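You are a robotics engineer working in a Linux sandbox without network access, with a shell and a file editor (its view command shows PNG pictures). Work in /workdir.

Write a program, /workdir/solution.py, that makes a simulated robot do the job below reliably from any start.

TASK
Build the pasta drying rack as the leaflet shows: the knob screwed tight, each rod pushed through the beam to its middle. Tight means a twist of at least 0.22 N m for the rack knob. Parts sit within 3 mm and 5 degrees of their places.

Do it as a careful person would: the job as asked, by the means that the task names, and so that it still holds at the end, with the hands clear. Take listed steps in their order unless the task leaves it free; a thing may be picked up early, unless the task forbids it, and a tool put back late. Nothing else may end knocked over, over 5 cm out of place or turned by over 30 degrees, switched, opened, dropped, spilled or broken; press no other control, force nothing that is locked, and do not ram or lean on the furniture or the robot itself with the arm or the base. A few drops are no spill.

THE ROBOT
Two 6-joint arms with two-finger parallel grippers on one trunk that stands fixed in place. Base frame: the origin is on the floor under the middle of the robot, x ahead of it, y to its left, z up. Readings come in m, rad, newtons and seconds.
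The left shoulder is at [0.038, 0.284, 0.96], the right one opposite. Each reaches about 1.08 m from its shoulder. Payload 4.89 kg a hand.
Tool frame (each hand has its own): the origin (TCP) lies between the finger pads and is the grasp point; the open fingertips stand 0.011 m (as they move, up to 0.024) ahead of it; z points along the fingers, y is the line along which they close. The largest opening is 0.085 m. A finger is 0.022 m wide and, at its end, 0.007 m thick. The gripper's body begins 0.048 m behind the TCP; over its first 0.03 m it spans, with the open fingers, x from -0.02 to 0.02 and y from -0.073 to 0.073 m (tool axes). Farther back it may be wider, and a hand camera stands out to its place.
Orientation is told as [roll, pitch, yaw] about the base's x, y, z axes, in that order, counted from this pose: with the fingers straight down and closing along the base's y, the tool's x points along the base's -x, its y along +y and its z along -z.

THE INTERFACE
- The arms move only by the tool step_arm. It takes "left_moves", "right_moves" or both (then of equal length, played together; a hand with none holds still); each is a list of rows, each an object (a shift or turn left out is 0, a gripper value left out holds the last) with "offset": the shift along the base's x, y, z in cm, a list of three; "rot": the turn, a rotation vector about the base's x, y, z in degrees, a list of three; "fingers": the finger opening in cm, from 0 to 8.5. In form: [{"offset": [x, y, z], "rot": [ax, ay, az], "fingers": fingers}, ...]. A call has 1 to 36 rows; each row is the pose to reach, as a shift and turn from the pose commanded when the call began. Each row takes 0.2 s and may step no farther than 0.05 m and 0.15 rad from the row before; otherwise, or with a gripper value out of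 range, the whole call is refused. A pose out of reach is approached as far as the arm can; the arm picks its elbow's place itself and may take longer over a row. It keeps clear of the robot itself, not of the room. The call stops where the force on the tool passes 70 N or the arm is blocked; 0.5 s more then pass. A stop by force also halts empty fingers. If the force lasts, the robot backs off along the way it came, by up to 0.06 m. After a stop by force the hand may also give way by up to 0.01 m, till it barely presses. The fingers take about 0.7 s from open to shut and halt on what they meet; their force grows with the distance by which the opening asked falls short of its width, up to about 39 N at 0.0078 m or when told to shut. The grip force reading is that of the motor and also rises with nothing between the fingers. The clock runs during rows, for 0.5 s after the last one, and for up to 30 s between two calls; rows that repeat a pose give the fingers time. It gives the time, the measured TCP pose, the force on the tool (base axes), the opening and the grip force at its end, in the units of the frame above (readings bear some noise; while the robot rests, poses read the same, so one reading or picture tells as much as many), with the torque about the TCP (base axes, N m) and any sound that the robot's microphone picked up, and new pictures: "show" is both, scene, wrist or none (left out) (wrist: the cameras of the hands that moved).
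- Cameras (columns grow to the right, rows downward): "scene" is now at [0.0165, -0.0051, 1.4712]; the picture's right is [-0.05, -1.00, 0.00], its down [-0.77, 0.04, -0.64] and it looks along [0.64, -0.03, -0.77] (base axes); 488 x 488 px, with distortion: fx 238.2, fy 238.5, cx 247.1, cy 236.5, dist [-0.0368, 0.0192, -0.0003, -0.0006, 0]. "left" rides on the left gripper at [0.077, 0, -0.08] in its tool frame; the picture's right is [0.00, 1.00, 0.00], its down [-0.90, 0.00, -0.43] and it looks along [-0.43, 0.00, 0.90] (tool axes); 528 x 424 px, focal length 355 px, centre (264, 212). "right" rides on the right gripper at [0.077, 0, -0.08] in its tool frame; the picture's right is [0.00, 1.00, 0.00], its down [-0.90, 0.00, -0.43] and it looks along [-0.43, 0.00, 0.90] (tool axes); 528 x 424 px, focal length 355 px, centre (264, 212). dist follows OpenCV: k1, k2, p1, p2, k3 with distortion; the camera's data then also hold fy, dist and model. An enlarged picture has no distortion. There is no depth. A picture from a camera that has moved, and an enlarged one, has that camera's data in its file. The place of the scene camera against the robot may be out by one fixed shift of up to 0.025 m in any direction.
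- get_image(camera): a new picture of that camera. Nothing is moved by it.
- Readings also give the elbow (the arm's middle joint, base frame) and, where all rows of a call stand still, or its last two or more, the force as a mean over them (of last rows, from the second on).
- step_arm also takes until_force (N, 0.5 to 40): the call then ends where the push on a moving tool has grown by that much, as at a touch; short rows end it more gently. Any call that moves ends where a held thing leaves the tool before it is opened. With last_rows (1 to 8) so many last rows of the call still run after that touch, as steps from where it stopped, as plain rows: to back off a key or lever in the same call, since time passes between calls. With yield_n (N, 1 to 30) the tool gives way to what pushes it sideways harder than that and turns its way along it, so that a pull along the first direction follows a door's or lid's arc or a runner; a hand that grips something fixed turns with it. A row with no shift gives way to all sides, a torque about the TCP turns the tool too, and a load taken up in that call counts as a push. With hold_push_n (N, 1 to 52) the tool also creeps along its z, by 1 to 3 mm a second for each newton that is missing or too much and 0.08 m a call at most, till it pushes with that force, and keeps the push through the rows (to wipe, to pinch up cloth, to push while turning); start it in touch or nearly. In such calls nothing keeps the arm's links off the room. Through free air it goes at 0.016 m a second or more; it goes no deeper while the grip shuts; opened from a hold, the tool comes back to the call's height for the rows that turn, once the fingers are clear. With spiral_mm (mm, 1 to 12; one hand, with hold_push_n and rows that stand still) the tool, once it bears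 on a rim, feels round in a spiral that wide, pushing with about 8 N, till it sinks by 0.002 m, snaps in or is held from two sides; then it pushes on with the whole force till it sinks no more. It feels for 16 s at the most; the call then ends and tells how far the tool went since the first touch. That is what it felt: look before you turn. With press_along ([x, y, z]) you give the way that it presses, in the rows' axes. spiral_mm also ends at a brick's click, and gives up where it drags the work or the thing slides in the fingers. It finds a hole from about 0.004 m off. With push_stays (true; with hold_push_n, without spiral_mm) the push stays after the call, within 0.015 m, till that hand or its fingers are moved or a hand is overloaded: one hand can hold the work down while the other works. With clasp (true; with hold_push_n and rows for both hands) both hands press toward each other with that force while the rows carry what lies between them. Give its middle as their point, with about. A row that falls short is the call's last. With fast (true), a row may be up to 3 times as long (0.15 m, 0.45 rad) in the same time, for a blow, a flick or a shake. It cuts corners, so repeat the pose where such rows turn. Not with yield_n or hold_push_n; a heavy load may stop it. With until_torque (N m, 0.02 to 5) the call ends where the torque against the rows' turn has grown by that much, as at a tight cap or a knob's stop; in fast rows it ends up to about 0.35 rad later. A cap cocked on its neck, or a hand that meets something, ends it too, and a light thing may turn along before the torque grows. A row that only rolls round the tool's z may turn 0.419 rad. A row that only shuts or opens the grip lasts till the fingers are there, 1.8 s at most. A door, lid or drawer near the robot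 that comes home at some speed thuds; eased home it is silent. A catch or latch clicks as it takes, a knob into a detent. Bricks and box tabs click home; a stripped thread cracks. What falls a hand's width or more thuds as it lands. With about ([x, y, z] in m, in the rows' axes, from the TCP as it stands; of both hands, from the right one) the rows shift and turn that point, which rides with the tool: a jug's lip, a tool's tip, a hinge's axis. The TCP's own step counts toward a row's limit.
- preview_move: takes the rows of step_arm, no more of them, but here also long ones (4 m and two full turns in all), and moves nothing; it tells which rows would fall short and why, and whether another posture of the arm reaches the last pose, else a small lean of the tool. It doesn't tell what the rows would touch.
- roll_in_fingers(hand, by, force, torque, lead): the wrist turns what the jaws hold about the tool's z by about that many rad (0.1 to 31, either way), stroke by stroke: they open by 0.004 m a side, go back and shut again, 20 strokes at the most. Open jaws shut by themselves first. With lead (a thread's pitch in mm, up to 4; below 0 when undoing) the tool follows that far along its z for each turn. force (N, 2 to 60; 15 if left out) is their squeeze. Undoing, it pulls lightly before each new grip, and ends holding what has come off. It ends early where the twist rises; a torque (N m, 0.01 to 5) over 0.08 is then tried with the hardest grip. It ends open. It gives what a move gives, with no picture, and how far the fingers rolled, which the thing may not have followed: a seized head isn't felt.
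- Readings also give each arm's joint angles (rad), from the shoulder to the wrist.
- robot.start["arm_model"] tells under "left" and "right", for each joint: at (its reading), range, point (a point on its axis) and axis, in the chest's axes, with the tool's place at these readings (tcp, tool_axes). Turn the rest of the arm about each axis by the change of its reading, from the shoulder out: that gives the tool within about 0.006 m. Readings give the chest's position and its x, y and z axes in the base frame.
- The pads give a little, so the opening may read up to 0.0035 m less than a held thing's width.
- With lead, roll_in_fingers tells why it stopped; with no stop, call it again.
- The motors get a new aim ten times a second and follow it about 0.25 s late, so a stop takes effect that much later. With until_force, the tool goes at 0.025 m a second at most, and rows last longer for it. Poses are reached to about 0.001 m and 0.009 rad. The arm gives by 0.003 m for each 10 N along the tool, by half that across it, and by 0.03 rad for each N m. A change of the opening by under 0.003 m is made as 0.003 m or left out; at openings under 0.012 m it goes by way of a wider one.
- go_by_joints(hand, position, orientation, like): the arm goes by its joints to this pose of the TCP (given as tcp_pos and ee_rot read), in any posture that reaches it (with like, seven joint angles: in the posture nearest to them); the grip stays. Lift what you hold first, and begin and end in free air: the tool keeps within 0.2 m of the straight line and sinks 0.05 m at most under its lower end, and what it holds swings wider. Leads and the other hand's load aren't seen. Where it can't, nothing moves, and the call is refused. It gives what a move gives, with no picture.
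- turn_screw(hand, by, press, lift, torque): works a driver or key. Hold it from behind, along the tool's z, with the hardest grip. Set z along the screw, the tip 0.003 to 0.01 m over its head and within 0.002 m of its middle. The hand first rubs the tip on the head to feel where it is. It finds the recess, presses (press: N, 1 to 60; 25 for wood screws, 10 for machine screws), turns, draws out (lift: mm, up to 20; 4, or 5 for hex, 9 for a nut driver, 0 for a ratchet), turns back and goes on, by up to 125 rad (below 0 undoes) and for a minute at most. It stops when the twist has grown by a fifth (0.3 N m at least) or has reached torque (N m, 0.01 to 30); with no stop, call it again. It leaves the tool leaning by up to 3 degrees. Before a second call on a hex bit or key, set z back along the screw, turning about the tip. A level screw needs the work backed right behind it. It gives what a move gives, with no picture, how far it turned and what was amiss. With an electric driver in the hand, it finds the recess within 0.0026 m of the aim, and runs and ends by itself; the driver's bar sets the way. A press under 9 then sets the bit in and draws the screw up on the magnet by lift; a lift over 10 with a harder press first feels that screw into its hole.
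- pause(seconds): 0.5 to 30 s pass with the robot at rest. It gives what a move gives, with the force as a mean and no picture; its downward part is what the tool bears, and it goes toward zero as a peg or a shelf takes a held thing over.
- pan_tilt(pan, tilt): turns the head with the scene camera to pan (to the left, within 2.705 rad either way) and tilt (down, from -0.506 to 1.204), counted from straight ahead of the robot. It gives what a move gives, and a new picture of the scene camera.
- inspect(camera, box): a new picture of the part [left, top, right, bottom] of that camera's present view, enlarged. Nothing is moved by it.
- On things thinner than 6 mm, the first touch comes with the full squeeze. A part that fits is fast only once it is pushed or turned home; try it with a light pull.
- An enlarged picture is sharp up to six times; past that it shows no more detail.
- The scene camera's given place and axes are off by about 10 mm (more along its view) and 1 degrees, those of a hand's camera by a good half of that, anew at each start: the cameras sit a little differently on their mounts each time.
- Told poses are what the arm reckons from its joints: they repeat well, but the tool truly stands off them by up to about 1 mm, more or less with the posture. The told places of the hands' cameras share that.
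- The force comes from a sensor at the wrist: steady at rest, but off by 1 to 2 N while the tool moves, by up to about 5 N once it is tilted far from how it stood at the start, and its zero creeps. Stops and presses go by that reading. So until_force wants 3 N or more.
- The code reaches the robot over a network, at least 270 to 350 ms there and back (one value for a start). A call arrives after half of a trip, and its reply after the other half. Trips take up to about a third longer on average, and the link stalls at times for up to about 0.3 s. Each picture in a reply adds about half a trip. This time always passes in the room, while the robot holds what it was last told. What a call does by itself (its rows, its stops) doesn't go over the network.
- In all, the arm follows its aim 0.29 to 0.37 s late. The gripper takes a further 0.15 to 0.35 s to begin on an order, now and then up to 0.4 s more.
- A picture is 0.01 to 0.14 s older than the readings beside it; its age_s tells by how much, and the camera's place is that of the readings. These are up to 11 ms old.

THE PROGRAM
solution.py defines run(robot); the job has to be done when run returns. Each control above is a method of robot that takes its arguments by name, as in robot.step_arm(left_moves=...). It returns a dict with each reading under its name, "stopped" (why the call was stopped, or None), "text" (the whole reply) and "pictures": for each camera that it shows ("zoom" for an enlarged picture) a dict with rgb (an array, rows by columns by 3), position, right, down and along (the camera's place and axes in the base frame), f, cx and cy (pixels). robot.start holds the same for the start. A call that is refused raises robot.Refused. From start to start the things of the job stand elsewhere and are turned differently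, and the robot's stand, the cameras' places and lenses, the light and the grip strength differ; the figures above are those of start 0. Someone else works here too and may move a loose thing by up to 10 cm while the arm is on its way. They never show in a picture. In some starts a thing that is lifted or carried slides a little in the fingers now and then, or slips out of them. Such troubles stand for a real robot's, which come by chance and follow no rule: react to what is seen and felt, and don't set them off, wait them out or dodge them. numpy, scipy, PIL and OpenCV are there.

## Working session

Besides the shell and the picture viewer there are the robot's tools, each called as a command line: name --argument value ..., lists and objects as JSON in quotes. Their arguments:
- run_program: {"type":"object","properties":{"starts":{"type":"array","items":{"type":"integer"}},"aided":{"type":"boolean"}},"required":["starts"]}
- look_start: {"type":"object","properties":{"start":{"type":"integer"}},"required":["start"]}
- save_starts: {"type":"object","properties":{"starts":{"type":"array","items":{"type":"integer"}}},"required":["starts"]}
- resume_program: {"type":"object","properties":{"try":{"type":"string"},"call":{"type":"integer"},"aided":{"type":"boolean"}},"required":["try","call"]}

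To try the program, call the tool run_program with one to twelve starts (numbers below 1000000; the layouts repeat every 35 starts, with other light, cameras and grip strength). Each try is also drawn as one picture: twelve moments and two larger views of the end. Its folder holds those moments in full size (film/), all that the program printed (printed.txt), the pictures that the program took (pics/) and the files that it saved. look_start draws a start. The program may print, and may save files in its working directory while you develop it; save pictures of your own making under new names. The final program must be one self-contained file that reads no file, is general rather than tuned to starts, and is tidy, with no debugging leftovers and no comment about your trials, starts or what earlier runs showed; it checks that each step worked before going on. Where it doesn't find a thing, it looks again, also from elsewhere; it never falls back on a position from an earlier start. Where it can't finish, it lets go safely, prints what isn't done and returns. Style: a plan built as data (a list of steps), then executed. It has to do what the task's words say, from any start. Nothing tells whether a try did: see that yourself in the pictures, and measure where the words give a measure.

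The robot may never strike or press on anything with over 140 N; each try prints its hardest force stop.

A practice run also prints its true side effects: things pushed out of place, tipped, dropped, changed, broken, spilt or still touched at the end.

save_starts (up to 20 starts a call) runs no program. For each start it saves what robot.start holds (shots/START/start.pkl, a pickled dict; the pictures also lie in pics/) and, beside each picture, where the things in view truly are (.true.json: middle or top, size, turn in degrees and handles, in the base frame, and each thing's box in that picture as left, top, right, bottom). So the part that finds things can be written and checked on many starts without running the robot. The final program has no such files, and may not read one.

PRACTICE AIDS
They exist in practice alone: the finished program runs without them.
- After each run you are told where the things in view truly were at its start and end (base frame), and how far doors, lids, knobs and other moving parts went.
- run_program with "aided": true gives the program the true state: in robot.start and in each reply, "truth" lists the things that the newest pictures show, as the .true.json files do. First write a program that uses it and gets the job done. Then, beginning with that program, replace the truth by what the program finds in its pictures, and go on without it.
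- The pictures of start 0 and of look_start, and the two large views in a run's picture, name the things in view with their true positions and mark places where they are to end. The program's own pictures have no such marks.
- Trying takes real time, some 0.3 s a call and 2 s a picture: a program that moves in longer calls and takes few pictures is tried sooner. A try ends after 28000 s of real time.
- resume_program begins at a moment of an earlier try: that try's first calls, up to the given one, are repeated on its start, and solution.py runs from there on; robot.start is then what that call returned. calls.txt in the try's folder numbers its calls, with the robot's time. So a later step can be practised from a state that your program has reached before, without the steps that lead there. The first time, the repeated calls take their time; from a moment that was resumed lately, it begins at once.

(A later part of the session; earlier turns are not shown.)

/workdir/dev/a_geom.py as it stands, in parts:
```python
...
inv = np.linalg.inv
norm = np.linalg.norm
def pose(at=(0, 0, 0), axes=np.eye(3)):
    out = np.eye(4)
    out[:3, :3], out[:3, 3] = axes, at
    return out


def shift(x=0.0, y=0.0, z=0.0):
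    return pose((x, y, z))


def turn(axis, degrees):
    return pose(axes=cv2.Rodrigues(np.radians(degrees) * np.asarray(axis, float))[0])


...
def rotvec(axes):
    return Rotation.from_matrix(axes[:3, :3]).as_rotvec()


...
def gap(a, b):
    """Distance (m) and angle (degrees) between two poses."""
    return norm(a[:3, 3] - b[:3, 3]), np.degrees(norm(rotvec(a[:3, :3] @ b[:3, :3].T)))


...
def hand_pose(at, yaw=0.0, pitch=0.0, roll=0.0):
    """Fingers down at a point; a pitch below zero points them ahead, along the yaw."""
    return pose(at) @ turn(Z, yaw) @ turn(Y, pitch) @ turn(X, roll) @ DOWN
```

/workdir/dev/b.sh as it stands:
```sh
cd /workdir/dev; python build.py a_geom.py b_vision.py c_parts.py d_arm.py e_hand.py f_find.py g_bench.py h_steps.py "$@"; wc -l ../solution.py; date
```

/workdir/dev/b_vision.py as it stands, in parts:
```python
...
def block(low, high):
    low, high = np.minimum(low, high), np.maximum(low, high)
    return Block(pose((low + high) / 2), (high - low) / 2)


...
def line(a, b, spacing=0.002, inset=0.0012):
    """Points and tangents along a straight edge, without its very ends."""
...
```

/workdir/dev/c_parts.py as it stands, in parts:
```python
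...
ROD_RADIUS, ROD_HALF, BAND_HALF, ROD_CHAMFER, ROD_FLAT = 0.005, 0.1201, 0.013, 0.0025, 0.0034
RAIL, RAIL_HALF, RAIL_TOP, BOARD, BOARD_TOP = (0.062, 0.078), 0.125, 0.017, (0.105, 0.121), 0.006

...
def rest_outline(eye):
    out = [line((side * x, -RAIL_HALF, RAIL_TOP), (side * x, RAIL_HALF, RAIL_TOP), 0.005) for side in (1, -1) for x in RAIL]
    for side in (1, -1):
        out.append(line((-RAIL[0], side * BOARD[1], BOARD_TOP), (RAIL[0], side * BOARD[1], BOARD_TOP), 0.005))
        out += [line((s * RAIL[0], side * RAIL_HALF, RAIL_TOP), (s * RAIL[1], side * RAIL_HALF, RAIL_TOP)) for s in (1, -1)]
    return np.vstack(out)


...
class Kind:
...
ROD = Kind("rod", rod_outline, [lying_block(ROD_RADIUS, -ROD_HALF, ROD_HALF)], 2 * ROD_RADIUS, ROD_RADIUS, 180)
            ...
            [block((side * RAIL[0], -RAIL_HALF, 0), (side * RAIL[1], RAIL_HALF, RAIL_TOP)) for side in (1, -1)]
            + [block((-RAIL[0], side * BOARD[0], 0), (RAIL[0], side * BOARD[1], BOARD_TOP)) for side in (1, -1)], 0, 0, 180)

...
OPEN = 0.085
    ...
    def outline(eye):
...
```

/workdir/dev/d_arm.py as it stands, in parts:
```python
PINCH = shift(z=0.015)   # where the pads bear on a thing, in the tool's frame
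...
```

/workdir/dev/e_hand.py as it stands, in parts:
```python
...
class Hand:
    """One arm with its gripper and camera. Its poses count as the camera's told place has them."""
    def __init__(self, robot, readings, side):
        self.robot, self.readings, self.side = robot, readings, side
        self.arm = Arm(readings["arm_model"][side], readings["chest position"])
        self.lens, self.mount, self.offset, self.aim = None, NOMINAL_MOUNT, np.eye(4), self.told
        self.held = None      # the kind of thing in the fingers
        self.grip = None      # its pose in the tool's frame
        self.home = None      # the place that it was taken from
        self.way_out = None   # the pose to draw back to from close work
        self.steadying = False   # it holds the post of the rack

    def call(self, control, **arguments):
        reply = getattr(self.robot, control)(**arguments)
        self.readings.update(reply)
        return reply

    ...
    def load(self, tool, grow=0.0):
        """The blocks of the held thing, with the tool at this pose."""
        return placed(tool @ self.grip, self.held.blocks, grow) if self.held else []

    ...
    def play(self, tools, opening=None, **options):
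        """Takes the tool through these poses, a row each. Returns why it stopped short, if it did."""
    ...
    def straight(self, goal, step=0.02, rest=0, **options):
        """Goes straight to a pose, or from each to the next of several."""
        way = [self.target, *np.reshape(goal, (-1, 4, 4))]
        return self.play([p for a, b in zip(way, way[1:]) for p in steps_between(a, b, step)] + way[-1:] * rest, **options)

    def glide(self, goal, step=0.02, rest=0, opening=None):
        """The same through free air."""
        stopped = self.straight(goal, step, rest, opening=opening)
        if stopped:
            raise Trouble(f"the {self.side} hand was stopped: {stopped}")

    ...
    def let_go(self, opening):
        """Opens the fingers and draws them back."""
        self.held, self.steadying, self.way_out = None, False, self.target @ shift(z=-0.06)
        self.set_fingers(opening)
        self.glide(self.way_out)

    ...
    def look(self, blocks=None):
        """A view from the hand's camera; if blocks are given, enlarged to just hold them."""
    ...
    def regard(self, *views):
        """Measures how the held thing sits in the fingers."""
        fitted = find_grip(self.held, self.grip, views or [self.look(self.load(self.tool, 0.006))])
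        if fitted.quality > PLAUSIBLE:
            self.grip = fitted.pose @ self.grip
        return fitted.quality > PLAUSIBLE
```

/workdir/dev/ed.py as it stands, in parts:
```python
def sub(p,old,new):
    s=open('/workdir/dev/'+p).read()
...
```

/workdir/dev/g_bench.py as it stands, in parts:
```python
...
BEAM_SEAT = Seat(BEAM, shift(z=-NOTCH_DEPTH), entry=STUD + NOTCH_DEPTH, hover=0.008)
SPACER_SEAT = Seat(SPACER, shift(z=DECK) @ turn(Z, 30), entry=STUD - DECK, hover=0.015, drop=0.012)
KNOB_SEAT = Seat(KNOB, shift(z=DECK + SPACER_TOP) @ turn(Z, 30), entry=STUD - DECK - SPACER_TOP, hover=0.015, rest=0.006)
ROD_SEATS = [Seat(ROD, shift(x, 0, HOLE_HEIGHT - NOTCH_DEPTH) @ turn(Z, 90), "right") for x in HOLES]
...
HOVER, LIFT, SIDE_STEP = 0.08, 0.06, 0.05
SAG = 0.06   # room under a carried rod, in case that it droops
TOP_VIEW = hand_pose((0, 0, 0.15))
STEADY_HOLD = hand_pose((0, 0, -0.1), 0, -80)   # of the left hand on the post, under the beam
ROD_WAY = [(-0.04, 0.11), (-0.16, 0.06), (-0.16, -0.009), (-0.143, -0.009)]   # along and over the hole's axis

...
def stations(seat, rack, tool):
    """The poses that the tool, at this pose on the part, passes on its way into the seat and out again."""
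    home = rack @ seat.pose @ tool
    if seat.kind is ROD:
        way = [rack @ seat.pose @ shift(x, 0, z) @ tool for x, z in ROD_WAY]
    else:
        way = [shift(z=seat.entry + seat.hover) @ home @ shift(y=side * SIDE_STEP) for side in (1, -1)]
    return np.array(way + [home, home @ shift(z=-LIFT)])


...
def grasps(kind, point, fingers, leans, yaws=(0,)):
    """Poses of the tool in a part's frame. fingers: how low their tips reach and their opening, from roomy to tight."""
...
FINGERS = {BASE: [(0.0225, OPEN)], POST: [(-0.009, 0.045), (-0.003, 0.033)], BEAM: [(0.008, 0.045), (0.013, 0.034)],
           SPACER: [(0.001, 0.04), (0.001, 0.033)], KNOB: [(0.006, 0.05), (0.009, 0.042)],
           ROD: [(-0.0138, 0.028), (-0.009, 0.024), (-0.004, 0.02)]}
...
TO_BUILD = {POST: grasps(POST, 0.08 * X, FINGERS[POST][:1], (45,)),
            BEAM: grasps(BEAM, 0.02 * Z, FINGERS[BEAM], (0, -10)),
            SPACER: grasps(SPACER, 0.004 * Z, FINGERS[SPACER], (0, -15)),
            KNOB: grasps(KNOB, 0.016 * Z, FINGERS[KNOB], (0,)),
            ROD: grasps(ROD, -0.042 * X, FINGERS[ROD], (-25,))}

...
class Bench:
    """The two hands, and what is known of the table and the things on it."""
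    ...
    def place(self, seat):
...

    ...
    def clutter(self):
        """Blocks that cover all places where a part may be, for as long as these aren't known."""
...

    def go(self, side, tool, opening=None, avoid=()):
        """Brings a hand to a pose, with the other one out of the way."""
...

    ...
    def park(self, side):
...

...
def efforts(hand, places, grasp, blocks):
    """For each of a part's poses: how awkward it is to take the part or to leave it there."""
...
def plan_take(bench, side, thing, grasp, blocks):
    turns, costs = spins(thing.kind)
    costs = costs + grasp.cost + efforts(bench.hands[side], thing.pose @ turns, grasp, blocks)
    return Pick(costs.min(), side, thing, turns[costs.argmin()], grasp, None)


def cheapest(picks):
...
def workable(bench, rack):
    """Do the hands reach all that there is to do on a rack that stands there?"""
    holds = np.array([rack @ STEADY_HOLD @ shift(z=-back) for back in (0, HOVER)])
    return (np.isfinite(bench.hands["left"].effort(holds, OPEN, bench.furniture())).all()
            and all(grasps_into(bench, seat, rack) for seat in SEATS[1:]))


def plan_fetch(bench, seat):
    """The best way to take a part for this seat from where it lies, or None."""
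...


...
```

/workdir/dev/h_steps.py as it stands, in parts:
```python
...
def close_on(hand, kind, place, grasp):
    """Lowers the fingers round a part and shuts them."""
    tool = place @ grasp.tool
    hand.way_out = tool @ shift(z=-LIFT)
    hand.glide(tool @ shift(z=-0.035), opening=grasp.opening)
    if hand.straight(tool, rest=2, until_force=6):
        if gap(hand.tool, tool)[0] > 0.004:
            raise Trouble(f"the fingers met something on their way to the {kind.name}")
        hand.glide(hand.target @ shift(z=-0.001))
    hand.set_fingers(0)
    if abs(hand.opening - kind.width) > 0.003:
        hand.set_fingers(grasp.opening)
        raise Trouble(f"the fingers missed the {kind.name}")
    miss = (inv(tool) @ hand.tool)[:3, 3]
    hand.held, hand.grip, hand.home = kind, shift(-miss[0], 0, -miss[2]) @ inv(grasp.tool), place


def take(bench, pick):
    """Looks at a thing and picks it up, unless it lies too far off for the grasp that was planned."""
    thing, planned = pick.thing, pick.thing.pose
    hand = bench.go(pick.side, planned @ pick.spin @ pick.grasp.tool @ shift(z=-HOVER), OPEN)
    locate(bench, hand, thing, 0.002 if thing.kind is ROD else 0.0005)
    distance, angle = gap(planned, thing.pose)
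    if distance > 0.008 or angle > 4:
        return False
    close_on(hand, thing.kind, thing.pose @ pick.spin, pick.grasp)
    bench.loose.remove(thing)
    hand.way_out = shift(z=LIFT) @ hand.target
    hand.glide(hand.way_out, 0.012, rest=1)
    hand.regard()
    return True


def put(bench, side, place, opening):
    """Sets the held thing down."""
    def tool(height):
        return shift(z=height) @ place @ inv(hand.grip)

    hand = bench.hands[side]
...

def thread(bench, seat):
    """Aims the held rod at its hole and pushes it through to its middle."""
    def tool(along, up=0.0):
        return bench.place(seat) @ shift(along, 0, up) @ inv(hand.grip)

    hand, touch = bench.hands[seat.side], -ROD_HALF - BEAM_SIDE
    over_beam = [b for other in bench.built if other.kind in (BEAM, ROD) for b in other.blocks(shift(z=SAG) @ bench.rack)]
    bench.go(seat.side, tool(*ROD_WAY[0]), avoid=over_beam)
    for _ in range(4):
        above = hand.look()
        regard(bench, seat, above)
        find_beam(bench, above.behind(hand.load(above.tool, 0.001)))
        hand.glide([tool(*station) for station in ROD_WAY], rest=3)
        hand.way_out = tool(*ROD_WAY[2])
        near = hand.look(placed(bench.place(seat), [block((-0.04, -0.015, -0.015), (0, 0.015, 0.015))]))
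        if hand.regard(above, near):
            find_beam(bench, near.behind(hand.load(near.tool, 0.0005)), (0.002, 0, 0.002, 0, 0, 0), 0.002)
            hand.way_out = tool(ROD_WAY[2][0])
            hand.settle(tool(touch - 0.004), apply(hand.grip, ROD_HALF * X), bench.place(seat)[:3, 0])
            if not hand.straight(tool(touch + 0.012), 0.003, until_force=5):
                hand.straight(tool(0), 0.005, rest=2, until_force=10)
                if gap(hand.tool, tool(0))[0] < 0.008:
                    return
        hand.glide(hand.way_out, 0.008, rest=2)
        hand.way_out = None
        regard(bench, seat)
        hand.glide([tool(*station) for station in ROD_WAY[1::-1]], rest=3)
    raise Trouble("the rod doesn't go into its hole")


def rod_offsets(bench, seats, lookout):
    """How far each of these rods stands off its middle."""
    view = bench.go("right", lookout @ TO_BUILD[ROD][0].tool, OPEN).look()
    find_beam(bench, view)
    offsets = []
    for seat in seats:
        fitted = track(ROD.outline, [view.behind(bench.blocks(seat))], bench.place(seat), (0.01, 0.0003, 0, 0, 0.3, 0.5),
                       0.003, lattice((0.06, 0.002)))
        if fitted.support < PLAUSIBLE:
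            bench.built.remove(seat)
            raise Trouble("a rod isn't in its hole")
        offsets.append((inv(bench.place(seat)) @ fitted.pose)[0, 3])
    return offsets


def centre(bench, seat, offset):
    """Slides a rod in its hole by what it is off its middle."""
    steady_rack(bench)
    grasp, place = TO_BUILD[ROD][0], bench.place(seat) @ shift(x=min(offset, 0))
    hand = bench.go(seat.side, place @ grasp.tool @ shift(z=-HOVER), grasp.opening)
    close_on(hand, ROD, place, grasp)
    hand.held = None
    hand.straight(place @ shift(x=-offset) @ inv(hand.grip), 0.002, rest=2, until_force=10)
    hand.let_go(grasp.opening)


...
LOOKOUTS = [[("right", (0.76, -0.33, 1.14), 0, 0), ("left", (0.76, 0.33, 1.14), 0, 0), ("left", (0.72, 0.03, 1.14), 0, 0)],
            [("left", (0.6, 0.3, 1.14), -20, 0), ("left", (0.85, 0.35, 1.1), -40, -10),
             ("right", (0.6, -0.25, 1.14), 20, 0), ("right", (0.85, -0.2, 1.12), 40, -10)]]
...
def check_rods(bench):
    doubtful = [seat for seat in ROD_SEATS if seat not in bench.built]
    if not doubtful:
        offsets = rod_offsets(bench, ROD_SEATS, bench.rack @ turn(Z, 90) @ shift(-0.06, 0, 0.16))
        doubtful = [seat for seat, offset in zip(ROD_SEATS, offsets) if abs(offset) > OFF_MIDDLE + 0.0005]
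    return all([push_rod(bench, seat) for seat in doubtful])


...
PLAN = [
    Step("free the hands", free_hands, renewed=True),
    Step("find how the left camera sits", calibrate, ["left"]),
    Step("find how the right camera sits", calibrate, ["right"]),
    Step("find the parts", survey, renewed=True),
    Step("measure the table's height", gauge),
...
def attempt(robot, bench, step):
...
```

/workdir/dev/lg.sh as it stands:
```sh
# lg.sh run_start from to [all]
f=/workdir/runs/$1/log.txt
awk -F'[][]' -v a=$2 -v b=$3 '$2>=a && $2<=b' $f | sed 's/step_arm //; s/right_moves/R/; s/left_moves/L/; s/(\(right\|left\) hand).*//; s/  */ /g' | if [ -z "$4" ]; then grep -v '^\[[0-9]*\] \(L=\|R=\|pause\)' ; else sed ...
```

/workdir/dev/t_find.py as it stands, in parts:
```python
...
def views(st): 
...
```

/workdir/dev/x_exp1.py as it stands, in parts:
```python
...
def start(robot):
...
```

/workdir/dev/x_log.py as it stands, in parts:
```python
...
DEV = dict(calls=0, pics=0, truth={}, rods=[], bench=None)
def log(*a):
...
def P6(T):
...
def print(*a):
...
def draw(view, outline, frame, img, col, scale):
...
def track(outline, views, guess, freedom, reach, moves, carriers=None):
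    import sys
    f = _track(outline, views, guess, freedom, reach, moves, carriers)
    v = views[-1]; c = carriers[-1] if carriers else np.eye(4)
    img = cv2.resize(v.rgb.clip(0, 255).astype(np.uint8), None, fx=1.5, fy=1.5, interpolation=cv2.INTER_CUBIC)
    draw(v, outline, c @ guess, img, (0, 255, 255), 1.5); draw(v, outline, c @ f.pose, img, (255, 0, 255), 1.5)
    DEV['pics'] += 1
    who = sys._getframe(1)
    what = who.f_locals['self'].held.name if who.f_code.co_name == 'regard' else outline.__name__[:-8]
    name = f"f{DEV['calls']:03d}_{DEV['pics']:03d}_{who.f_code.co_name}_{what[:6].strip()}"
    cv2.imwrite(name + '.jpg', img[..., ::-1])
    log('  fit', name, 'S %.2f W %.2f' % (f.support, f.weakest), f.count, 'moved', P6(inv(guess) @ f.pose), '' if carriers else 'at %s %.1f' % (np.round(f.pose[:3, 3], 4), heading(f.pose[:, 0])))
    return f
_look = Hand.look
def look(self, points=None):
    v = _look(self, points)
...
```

View /workdir/pics/m.png

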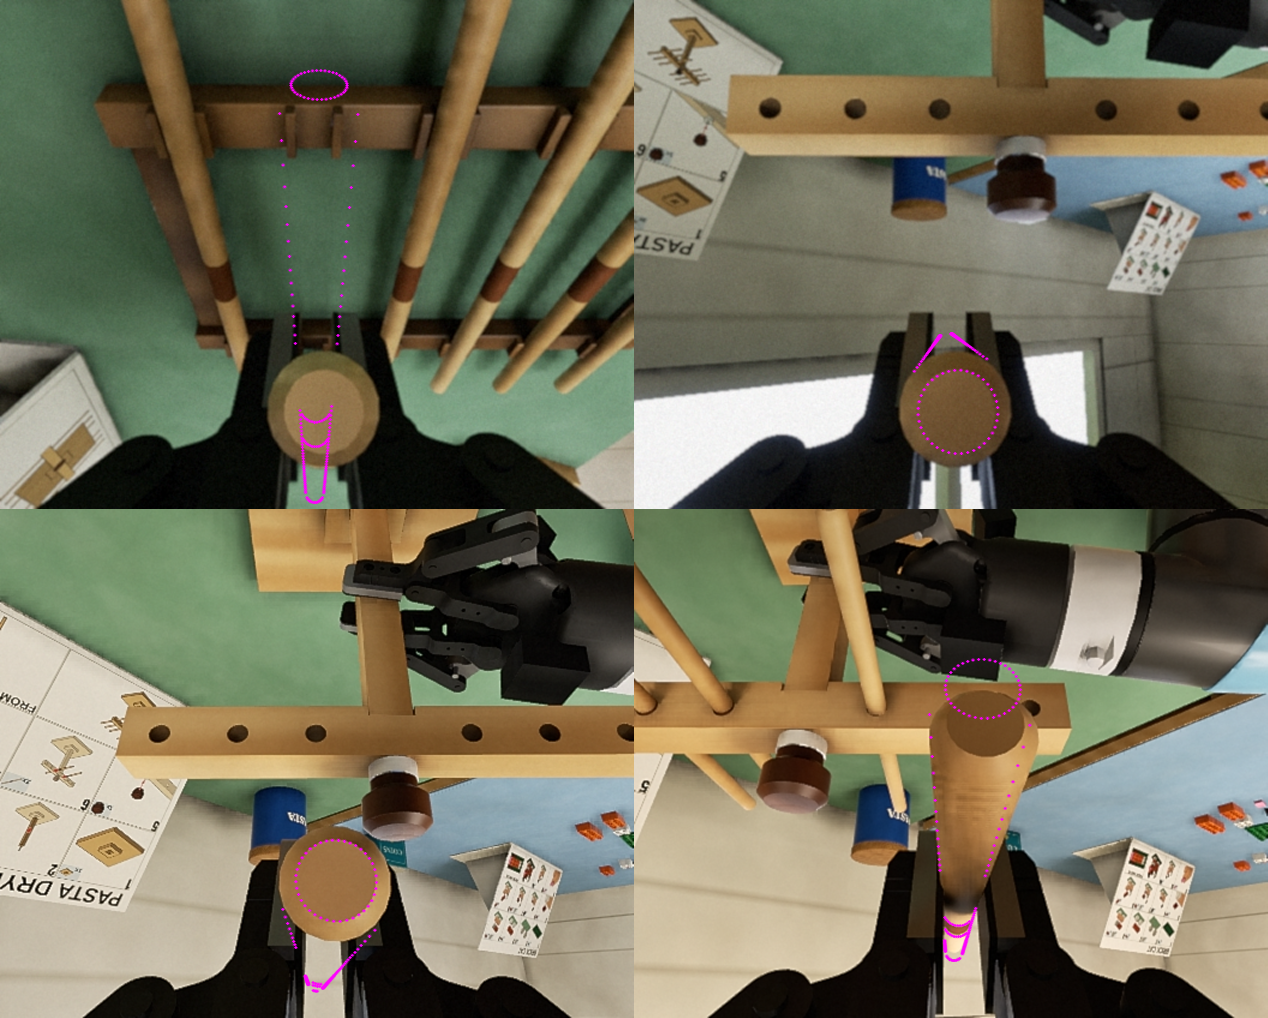

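```bash
cd /workdir/dev; f() { W=150 sh lg.sh $1 $2 $3 all | grep -v "sought" | grep -v "$4"; echo; }; f 020_start1 90 95 xx;  f 020_start4 124 131 xx; f 020_start8 696 703 "TRUE rack"; f 020_start8 499 511 "TRUE rack"; W=150 sh lg.sh 020_start16 647 650 all | head -20
```

```text
[90] R=4 until_force=6 t 212.1 at [ 0.9002 -0.1292 0.7808] F [ 0.7 -0.1 0.4] o 0.0851 0.2 
[91] R=1 t 214.5 at [ 0.9 -0.1289 0.781 ] F [ 0.1 0. -0.6] o 0.0641 36.3 
[92] R=7 t 216.9 at [ 0.9 -0.1288 0.8407] F [ 0.2 0.1 -6.1] o 0.0641 36.7 
[92] TRUE pasta rack base [0.904, -0.128, 0.818] 8.0 0
[94] R=10 t 226.1 at [ 0.8556 -0.0005 0.8351] F [ 0.3 0. -0.1] o 0.0052 2.1 stopped in row 5 
[94] TRUE pasta rack base [0.885, -0.073, 0.758] 13.0 0
[94] PRINT set the base on the site: the base slipped out of the fingers
[94] STEP free the hands t 226.1
[94] STEP find the parts t 226.1
[95] R=16 t 230.4 at [ 0.76 -0.3308 1.1404] F [ 0.6 -0.7 -0.5] o 0.0851 0.1 

[124] L=3 t 297.0 at [0.829 0.3313 0.8069] F [-0.2 0.2 0.8] o 0.0451 0.1 
[125] L=4 until_force=6 t 299.8 at [0.8295 0.3313 0.772 ] F [-0.1 0.3 0.9] o 0.0451 0.0 
[126] L=1 t 301.6 at [0.8295 0.3313 0.7721] F [-0.1 -0.1 0.8] o 0.0259 41.0 
[127] L=6 t 303.9 at [0.8293 0.3313 0.8317] F [ 0. 0. -1.6] o 0.0259 40.7 
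[127] TRUE rack beam [0.83, 0.331, 0.814] 180.0 0
[129] L=13 t 307.4 at [0.8204 0.1426 1.0176] F [-0.2 0.6 -0.3] o 0.0 29.6 stopped in row 9 
[129] TRUE rack beam [0.821, 0.162, 0.753] 139.0 90
[129] PRINT lay the beam on the post: the beam slipped out of the fingers
[129] STEP free the hands t 307.4
[129] STEP find the parts t 307.4
[130] L=22 t 312.9 at [0.4988 0.551 1.1002] F [0.5 0.1 0.1] o 0.0851 0.1 
[131] R=14 t 316.9 at [ 0.7602 -0.3305 1.1403] F [0.4 0.4 0.5] o 0.0851 0.0 

[696] R=3 t 1981.4 at [ 0.7442 -0.3104 0.7998] F [1.4 2.5 0.2] o 0.0279 0.1 
[697] R=4 until_force=6 t 1984.1 at [ 0.7461 -0.3244 0.7684] F [1.4 2.6 0.2] o 0.0279 0.0 
[698] R=1 t 1985.8 at [ 0.746 -0.3243 0.7684] F [1. 2.3 0.2] o 0.0096 34.5 
[699] R=6 t 1988.0 at [ 0.7458 -0.3244 0.8284] F [ 1.5 2.1 -0.1] o 0.0096 34.8 
[701] R=26 t 1992.5 at [ 0.7537 -0.089 1.088 ] F [-0.4 0.9 -0.4] o 0.0 27.4 stopped in row 16 
[701] TRUE drying rod [0.857, -0.266, 0.762] 177.0 90
[701] PRINT push the second inner rod to its middle: the rod slipped out of the fingers
[701] STEP free the hands t 1992.5
[702] L=1 t 1994.4 at [0.766 0.0676 0.8822] F [ 0.9 -5.8 -1. ] o 0.0609 0.1 
[702] TRUE drying rod [0.861, -0.267, 0.757] 30.0 96
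[703] L=3 t 1995.9 at [0.7234 0.1089 0.893 ] F [ 1. -6.1 -0.6] o 0.0609 0.2 

[499] R=6 t 1421.2 at [ 0.8649 -0.3101 0.829 ] F [ 1.1 1.9 -1.1] o 0.0099 34.7 
[499] TRUE drying rod [0.87, -0.357, 0.803] 68.0 110
[501] R=26 t 1431.8 at [ 0.731 -0.0262 1.0986] F [-0.8 -0.4 0. ] o 0.0099 34.5 
[501] TRUE drying rod [0.766, 0.01, 1.082] 175.0 99
[502] R=2 t 1433.1 at [ 0.7309 -0.0262 1.0984] F [-0.3 -0.4 0.1] o 0.0099 35.0 
[503] PRINT push the first inner rod to its middle: the rod isn't to be seen in the fingers
[503] STEP free the hands t 1433.1
[504] R=1 t 1438.5 at [ 0.7309 -0.0262 1.0984] F [-0.1 -0.4 0.5] o 0.0099 35.0 
[506] R=14 t 1446.4 at [ 0.8341 -0.3933 1.0982] F [-0.2 0. -0.3] o 0.0099 34.3 
[506] TRUE drying rod [0.869, -0.357, 1.082] 176.0 99
[507] R=26 until_force=4 t 1452.5 at [ 0.8339 -0.3936 0.97 ] F [-0.2 -0.4 -0.2] o 0.0099 34.9 
[507] TRUE drying rod [0.869, -0.357, 0.953] 176.0 99
[508] R=26 until_force=4 t 1458.7 at [ 0.8345 -0.3936 0.8419] F [-0.9 -0.4 -0.6] o 0.0099 34.6 
[508] TRUE drying rod [0.869, -0.357, 0.825] 176.0 99
[509] R=22 until_force=4 t 1462.1 at [ 0.8348 -0.3936 0.7898] F [-0.9 0. 0.7] o 0.0099 34.9 stopped in row 13 
[509] TRUE drying rod [0.87, -0.357, 0.774] 171.0 98
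[510] R=1 t 1463.7 at [ 0.8347 -0.3937 0.7898] F [-1. -0.4 -0.1] o 0.0237 0.1 
[510] TRUE drying rod [0.869, -0.357, 0.767] 135.0 90
[510] TRUE drying rod [0.91, -0.352, 0.757] -173.0 90
[511] R=3 t 1465.3 at [ 0.8098 -0.4197 0.8379] F [-0.4 0. -0.7] o 0.0237 0.0 

[647] fit f647_155_sought_moved S 0.97 W 0.92 155 moved mm [-2.1 -0.1 0.6] deg [-0. 10.3 -0.1] 
[648] R=26 t 1677.4 at [0.7649 0.1095 1.169 ] F [-0.1 2.4 -1.2] o 0.0096 36.0 
[648] TRUE drying rod [0.81, 0.134, 1.161] 114.0 89
[649] R=5 t 1679.3 at [0.7021 0.1517 1.111 ] F [ 0.2 2.1 -1.4] o 0.0096 35.9 
[649] TRUE drying rod [0.739, 0.185, 1.1] 145.0 92
[650] fit f650_156_sought_moved S 0.73 W 0.45 132 moved mm [-10.9 -0.1 -1.9] deg [-0. 10. -0.2] 
[650] fit f650_157_sought_moved S 0.74 W 0.41 142 moved mm [-9.1 -0.1 -5.7] deg [-0.2 -9.4 -0. ] 
[650] fit f650_158_sought_moved S 0.35 W 0.45 129 moved mm [ 6. -1.1 -2.2] deg [ 0.1 12.4 0.7] 
[650] fit f650_159_sought_moved S 0.33 W 0.45 129 moved mm [ 3.7 0.3 10.8] deg [-0.1 2.2 -0.9] 
[650] fit f650_160_sought_moved S 0.45 W 0.37 71 moved mm [-14.6 0. -6.2] deg [-0.1 3.8 -0.4] 
[650] fit f650_161_sought_moved S 0.33 W 0.34 133 moved mm [12. -0.9 12.4] deg [ 0.1 11.8 0.2] 
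[650] fit f650_162_sought_moved S 0.36 W 0.26 64 moved mm [ 9.5 0.1 -4.4] deg [ -0. -11.4 -0.1] 
[650] fit f650_163_sought_moved S 0.34 W 0.29 129 moved mm [15. -0.8 11.4] deg [-0.1 7.5 -0.2] 
[650] fit f650_164_sought_moved S 0.33 W 0.29 65 moved mm [ 1.5 -0.1 -10.7] deg [-0. 4.2 -0.1] 
[650] fit f650_165_sought_moved S 0.32 W 0.24 102 moved mm [ 9.3 -0.1 11.9] deg [ 0.1 -3.5 0.2] 
[650] fit f650_166_sought_moved S 0.35 W 0.25 53 moved mm [-6.1 -0.6 -6.3] deg [0. 6.2 0. ] 
[650] PRINT push the second middle rod to its middle: the rod isn't to be seen in the fingers
[650] STEP free the hands t 1679.3
```

```bash
cd /workdir/dev; export OMP_NUM_THREADS=1 OPENBLAS_NUM_THREADS=1; python - <<'E'
from ed import *
sub('g_bench.py','''TOP_VIEW = hand_pose((0, 0, 0.15))
''','''STAND_OFF = 0.042   # how near to the beam's middle the fingers come with a rod
TOP_VIEW = hand_pose((-0.04, 0, 0.14), 0, -20)   # of the left hand on the rack
ROD_VIEW = hand_pose((-0.089, 0, 0.126), 0, -25)   # of the right hand on a rod in its seat
''')
sub('g_bench.py','ROD_WAY = [(-0.04, 0.11),','ROD_WAY = [(-0.08, 0.11),')
sub('g_bench.py','''        way = [rack @ seat.pose @ shift(x, 0, z) @ tool for x, z in ROD_WAY]
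''','''        *way, home = [rack @ seat.pose @ shift(x, 0, z) @ tool for x, z in ROD_WAY + [(-STAND_OFF, 0)]]
''')
sub('g_bench.py','ROD: grasps(ROD, -0.042 * X, FINGERS[ROD], (-25,))}','ROD: grasps(ROD, 0 * X, FINGERS[ROD], (-32,))}')
sub('g_bench.py','''    holds = np.array([rack @ STEADY_HOLD @ shift(z=-back) for back in (0, HOVER)])
''','''    holds = rack @ np.array([TOP_VIEW, STEADY_HOLD @ shift(z=-HOVER), STEADY_HOLD])
''')
sub('c_parts.py','[block((-RAIL[0], side * BOARD[0], 0), (RAIL[0], side * BOARD[1], BOARD_TOP)) for side in (1, -1)]','[block((-RAIL[0], side * 0.095, 0), (RAIL[0], side * 0.131, BOARD_TOP)) for side in (1, -1)]')
sub('c_parts.py','BOARD, BOARD_TOP = (0.062, 0.078), 0.125, 0.017, (0.105, 0.121), 0.006','BOARD_END, BOARD_TOP = (0.062, 0.078), 0.125, 0.017, 0.121, 0.006')
sub('c_parts.py','line((-RAIL[0], side * BOARD[1], BOARD_TOP), (RAIL[0], side * BOARD[1], BOARD_TOP), 0.005)','line((-RAIL[0], side * BOARD_END, BOARD_TOP), (RAIL[0], side * BOARD_END, BOARD_TOP), 0.005)')
sub('g_bench.py','''    costs = costs + grasp.cost + efforts(bench.hands[side], thing.pose @ turns, grasp, blocks)
''','''    costs = costs + grasp.cost + efforts(bench.hands[side], thing.pose @ turns, grasp, blocks)
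    for tool in bench.hands[side].in_vain:
        costs += 5 * (norm((thing.pose @ turns @ grasp.tool - tool) * (0.02, 0.02, 0.02, 1), axis=(1, 2)) < 0.005)
''')
sub('e_hand.py','''        self.steadying = False   # it holds the post of the rack
''','''        self.steadying = False   # it holds the post of the rack
        self.in_vain = []     # poses at which it failed to take a thing
''')
sub('h_steps.py','''    hand.way_out = tool @ shift(z=-LIFT)
    hand.glide(tool @ shift(z=-0.035), opening=grasp.opening)
''','''    hand.way_out = tool @ shift(z=-LIFT)
    hand.in_vain.append(tool)
    hand.glide(tool @ shift(z=-0.035), opening=grasp.opening)
''')
sub('h_steps.py','''    miss = (inv(tool) @ hand.tool)[:3, 3]
''','''    hand.in_vain.pop()
    miss = (inv(tool) @ hand.tool)[:3, 3]
''')
sub('h_steps.py','''    hand.glide(hand.way_out, 0.012, rest=1)
    hand.regard()
    return True
''','''    hand.glide(hand.way_out, 0.012, rest=1)
    taken = hand.grip
    hand.regard()
    distance, angle = gap(taken, hand.grip)
    if (distance > 0.004 or angle > 6) and thing.pose[2, 2] > 0.9995:
        put(bench, pick.side, hand.home, pick.grasp.opening)
        bench.loose[-1] = thing
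        return False
    return True
''')
sub('h_steps.py','"""Looks at a thing and picks it up, unless it lies too far off for the grasp that was planned."""','"""Looks at a thing and picks it up, unless it lies too far off for the planned grasp. If it slides, it is laid back."""')
sub('h_steps.py','''                hand.straight(tool(0), 0.005, rest=2, until_force=10)
                if gap(hand.tool, tool(0))[0] < 0.008:
                    return
''','''                hand.straight(tool(-STAND_OFF), 0.005, rest=2, until_force=10)
                offset = (inv(bench.place(seat)) @ hand.tool @ hand.grip)[0, 3]
                if offset > -STAND_OFF - 0.008:
                    return offset
''')
sub('h_steps.py','"""Aims the held rod at its hole and pushes it through to its middle."""','"""Aims the held rod at its hole and pushes it in as far as the fingers allow. Returns where its middle then is."""')
sub('h_steps.py','''def rod_offsets(bench, seats, lookout):
    """How far each of these rods stands off its middle."""
    view = bench.go("right", lookout @ TO_BUILD[ROD][0].tool, OPEN).look()
''','''def rod_offsets(bench, seats, lookout):
    """How far each of these rods stands off its middle."""
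    view = bench.go("right", lookout @ ROD_VIEW, OPEN).look()
''')
sub('h_steps.py','''bench.place(seat) @ shift(x=min(offset, 0))
    hand = bench.go(seat.side, place @ grasp.tool @ shift(z=-HOVER), grasp.opening)
''','''bench.place(seat) @ shift(x=min(offset, 0) - STAND_OFF)
    hand = bench.go(seat.side, place @ grasp.tool @ shift(z=-LIFT), grasp.opening)
''')
sub('h_steps.py','''        thread(bench, seat)
        bench.built.append(seat)
        bench.hands[seat.side].let_go(grasp.opening)
    (offset,) = rod_offsets(bench, [seat], bench.place(seat) @ shift(ROD_WAY[0][0], 0, ROD_WAY[0][1]))
''','''        offset = thread(bench, seat)
        bench.built.append(seat)
        bench.hands[seat.side].let_go(grasp.opening)
        centre(bench, seat, offset)
    (offset,) = rod_offsets(bench, [seat], bench.place(seat))
''')
sub('h_steps.py','bench.rack @ turn(Z, 90) @ shift(-0.06, 0, 0.16))','bench.rack @ turn(Z, 90) @ shift(-0.02, 0, 0.05))')
sub('x_log.py','''    what = who.f_locals['self'].held.name if who.f_code.co_name == 'regard' else outline.__name__[:-8]
''','''    if who.f_code.co_name in ('sought', '<genexpr>', '<listcomp>'): return f
    what = outline.__name__[:-8]
''')
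sub('x_log.py','_look = Hand.look\n','''_find_grip = find_grip
def find_grip(kind, grip, views):
    f = _find_grip(kind, grip, views); v = views[-1]
    img = cv2.resize(v.rgb.clip(0, 255).astype(np.uint8), None, fx=1.5, fy=1.5, interpolation=cv2.INTER_CUBIC)
    draw(v, kind.outline, v.tool @ grip, img, (0, 255, 255), 1.5); draw(v, kind.outline, v.tool @ f.pose @ grip, img, (255, 0, 255), 1.5)
    DEV['pics'] += 1
    name = f"f{DEV['calls']:03d}_{DEV['pics']:03d}_regard_{kind.name[:6].strip()}"
    cv2.imwrite(name + '.jpg', img[..., ::-1])
    log('  fit', name, 'S %.2f W %.2f' % (f.support, f.weakest), f.count, 'moved', P6(inv(PINCH) @ f.pose @ PINCH))
    return f
_look = Hand.look
''')
E
cat > x_drop.py <<'E'


# ---- dev: drop experiment (own releases) on some starts
def toss(bench, side, goal, rng):
    hand = bench.hands[side]; play = Hand.play; got = []
    def rec(self, tools, opening=None, **o):
        if self is hand and self.held: got.extend(tools); return None
        return play(self, tools, opening, **o)
    Hand.play = rec
    try: bench.go(side, goal)
    finally: Hand.play = play
    n = int(np.clip(rng.uniform(0.3, 1.1) * len(got), 4, len(got)))
    tools = (got + [got[-1]] * 3)[:n]
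    if len(tools) > 26: hand.play(tools[:-20]); tools = tools[-20:]
    way = [t @ inv(hand.offset) for t in tools]
    rows = [{"offset": (100 * (to[:3, 3] - hand.aim[:3, 3])).tolist(), "rot": np.degrees(rotvec(to @ inv(hand.aim))).tolist()} for to in way]
    rows[-4]['fingers'] = 100 * (hand.held.width + 0.005)
    kind, hand.held = hand.held, None
    hand.call('step_arm', **{side + '_moves': rows})
    hand.aim = hand.told
    log('TOSS', kind.name, 'from', np.round(hand.tool[:3, 3], 3))
    for k in range(2):
        hand.call('pause', seconds=1.5)
    return kind.name, hand.tool[:3, 3]
def drops(robot, rng):
    bench = Bench(robot)
    for step in PLAN[:[s.title for s in PLAN].index('lay the beam on the post')]:
        if not attempt(robot, bench, step): return
    Bench.go.__defaults__ = (None, bench.clutter()[1:])
    out = []
    for seat in (BEAM_SEAT, SPACER_SEAT, KNOB_SEAT, ROD_SEATS[0], ROD_SEATS[3]):
        try:
            pick = None
            for _ in range(3):
                pick = plan_fetch(bench, seat)
                if pick and take(bench, pick): break
            hand = bench.hands[seat.side]
            if not hand.held: continue
            goal = bench.place(seat) @ shift(ROD_WAY[0][0], 0, ROD_WAY[0][1]) @ inv(hand.grip) if seat.kind is ROD else \
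                shift(z=seat.entry + seat.hover + 0.012) @ bench.place(seat) @ inv(hand.grip) @ shift(0, SIDE_STEP, -0.005)
            out.append(toss(bench, seat.side, goal, rng))
        except Trouble as t:
            print(t); attempt(robot, bench, PLAN[0])
    pickle.dump(out, open('tossed.pkl', 'wb'))
    log('VIEWS')
    for side, *view in LOOKOUTS[0] + LOOKOUTS[1]:
        bench.go(side, hand_pose(*view), OPEN, bench.clutter()).look()
    c = bench.rack[:3, 3] * (1, 1, 0) + bench.top * Z
    for side, yaw in (('left', -70), ('left', 0), ('right', 70)):
        try: bench.go(side, pose(c) @ turn(Z, yaw) @ hand_pose((-0.17, 0, 0.22), 0, -10), OPEN, bench.clutter()).look()
        except Trouble as t: print(t)
    for t in [t for t in DEV['last'] if t['name'] in ('rack knob', 'rack beam', 'spacer ring')]:
        for dy in (0, 0.05):
            try: bench.go('left', hand_pose(np.array(t['centre']) + (0, dy, 0.09), -20), OPEN, bench.clutter()[1:]).look()
            except Trouble as e: print(e)
    park(bench)
_run2 = run
def run(robot):
    key = int(abs(robot.start['left_tcp_pos'][0] * 1e4 + robot.start['right_tcp_pos'][1] * 1e5))
    if key in KEYS: return drops(robot, np.random.default_rng(key))
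    _run2(robot)
E
python - <<'E'
import pickle,glob
print(sorted(int(p.split('/')[-2]) for p in glob.glob('/workdir/shots/*/start.pkl')))
E
time (python dry.py 0 1 2 3 4 5 6 7 8 9 > /tmp/a.txt & python dry.py 10 11 12 13 14 15 16 17 18 19 > /tmp/b.txt; wait); cut -c1-330 /tmp/a.txt /tmp/b.txt | sed 's/[a-z]*:[lr][0-9]*>([^)]*)//g'
```

```text
[0, 1, 2, 3, 4, 5, 6, 7, 8, 9, 10, 11, 12, 13, 14, 15, 16, 17, 18, 19]
0 t826 pics83 cpu7 elbow0.51 site (0.76 0.06 -45)     r32 r32 r32 r32 r32 r32 r32 r32 r37 r32 r33!24 r32
1 t881 pics86 cpu9 elbow0.34 site (0.81 0.10 -55)      r32 r32 r32 r32 r32 r32 r32 r32 r37 r32 r32!24
2 t892 pics83 cpu8 elbow0.43 site (0.82 0.15 -45)     r32 r32 r32 r32 r32 r32 r32 r32 r37 r32 r32!24 r32
3 t850 pics80 cpu8 elbow0.60 site (0.76 0.06 -45)    r32 r32 r32 r32 r32 r32 r32 r32 r37 r32 r37 r32
4 t886 pics86 cpu10 elbow0.59 site (0.76 0.06 -45)      r32 r32 r32 r32 r32 r32 r32 r32 r37 r32 r37
5 t846 pics80 cpu10 elbow0.61 site (0.76 0.06 -45)    r32 r32 r32 r32 r32 r32 r32 r32 r37 r32 r32!24 r32
6 t845 pics80 cpu10 elbow0.42 site (0.76 0.06 -45)    r32 r32 r32 r32 r32 r32 r33 r32 r37 r32 r37!20 r32
7 t880 pics83 cpu11 elbow0.33 site (0.81 0.10 -55)     r32 r32 r32 r32 r32 r32 r32 r32 r37 r32 r32!24 r32
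8 t877 pics83 cpu9 elbow0.49 site (0.76 0.06 -45)     r32 r32 r32 r32 r32 r32 r32 r32 r37 r32 r32!24 r32
9 t797 pics80 cpu9 elbow0.61 site (0.76 0.06 -45)    r32 r32 r32 r32 r32 r32 r32 r32 r37 r32 r37 r32
10 t848 pics83 cpu9 elbow0.33 site (0.81 0.10 -55)   tight   r32 r32 r32 r32 r32 r32 r32 r32 r37 r32 r32!24
11 t792 pics80 cpu8 elbow0.39 site (0.76 0.06 -45)    r32 r32 r32 r32 r32 r32 r32 r32 r37 r32 r33!24 r32
12 t840 pics80 cpu8 elbow0.61 site (0.76 0.06 -45)    r32 r32 r32 r32 r32 r32 r32 r32 r37 r32 r37 r32
13 t844 pics80 cpu9 elbow0.36 site (0.76 0.06 -45)    r32 r32 r32 r32 r32 r32 r32 r32 r37 r32 r32!24 r32
14 t809 pics80 cpu10 elbow0.61 site (0.76 0.06 -45)    r32 r32 r32 r32 r32 r32 r32 r32 r37 r32 r37 r32
15 t817 pics77 cpu9 elbow0.41 site (0.76 0.06 -45)   r32 r32 r32 r32 r32 r32 r32 r32 r37 r32 r37 r32
16 t906 pics87 cpu11 elbow0.32 site (0.82 0.15 -45)     r32 r32 r32 r32 r32 r32 r32 r32 r37 r32  r25!20
17 t812 pics80 cpu10 elbow0.57 site (0.76 0.06 -45)    r32 r32 r32 r32 r32 r32 r32 r32 r37 r32 r32!24 r32
18 t895 pics86 cpu8 elbow0.33 site (0.81 0.10 -55)   tight    r32 r32 r32 r32 r32 r32 r32 r32 r37 r32
19 t857 pics80 cpu8 elbow0.54 site (0.76 0.06 -45)    r32 r32 r32 r32 r32 r32 r32 r32 r37 r32 r37 r32
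real	1m38.253s
user	3m10.853s
sys	0m1.248s
```

```bash
cd /workdir/dev; python - <<'E'
import pickle
ks=[]
for s in (0,2,3,7,9,12,13):
    r=pickle.load(open(f'/workdir/shots/{s}/start.pkl','rb')); ks.append(int(abs(r['left_tcp_pos'][0]*1e4+r['right_tcp_pos'][1]*1e5)))
open('x_keys.py','w').write(f'KEYS = {ks}\n'); print(ks)
E
sh b.sh x_log.py x_drop.py x_keys.py
```

```text
[29613, 33652, 33058, 30701, 20540, 35210, 22435]
2018 ../solution.py
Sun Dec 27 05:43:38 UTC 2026
```

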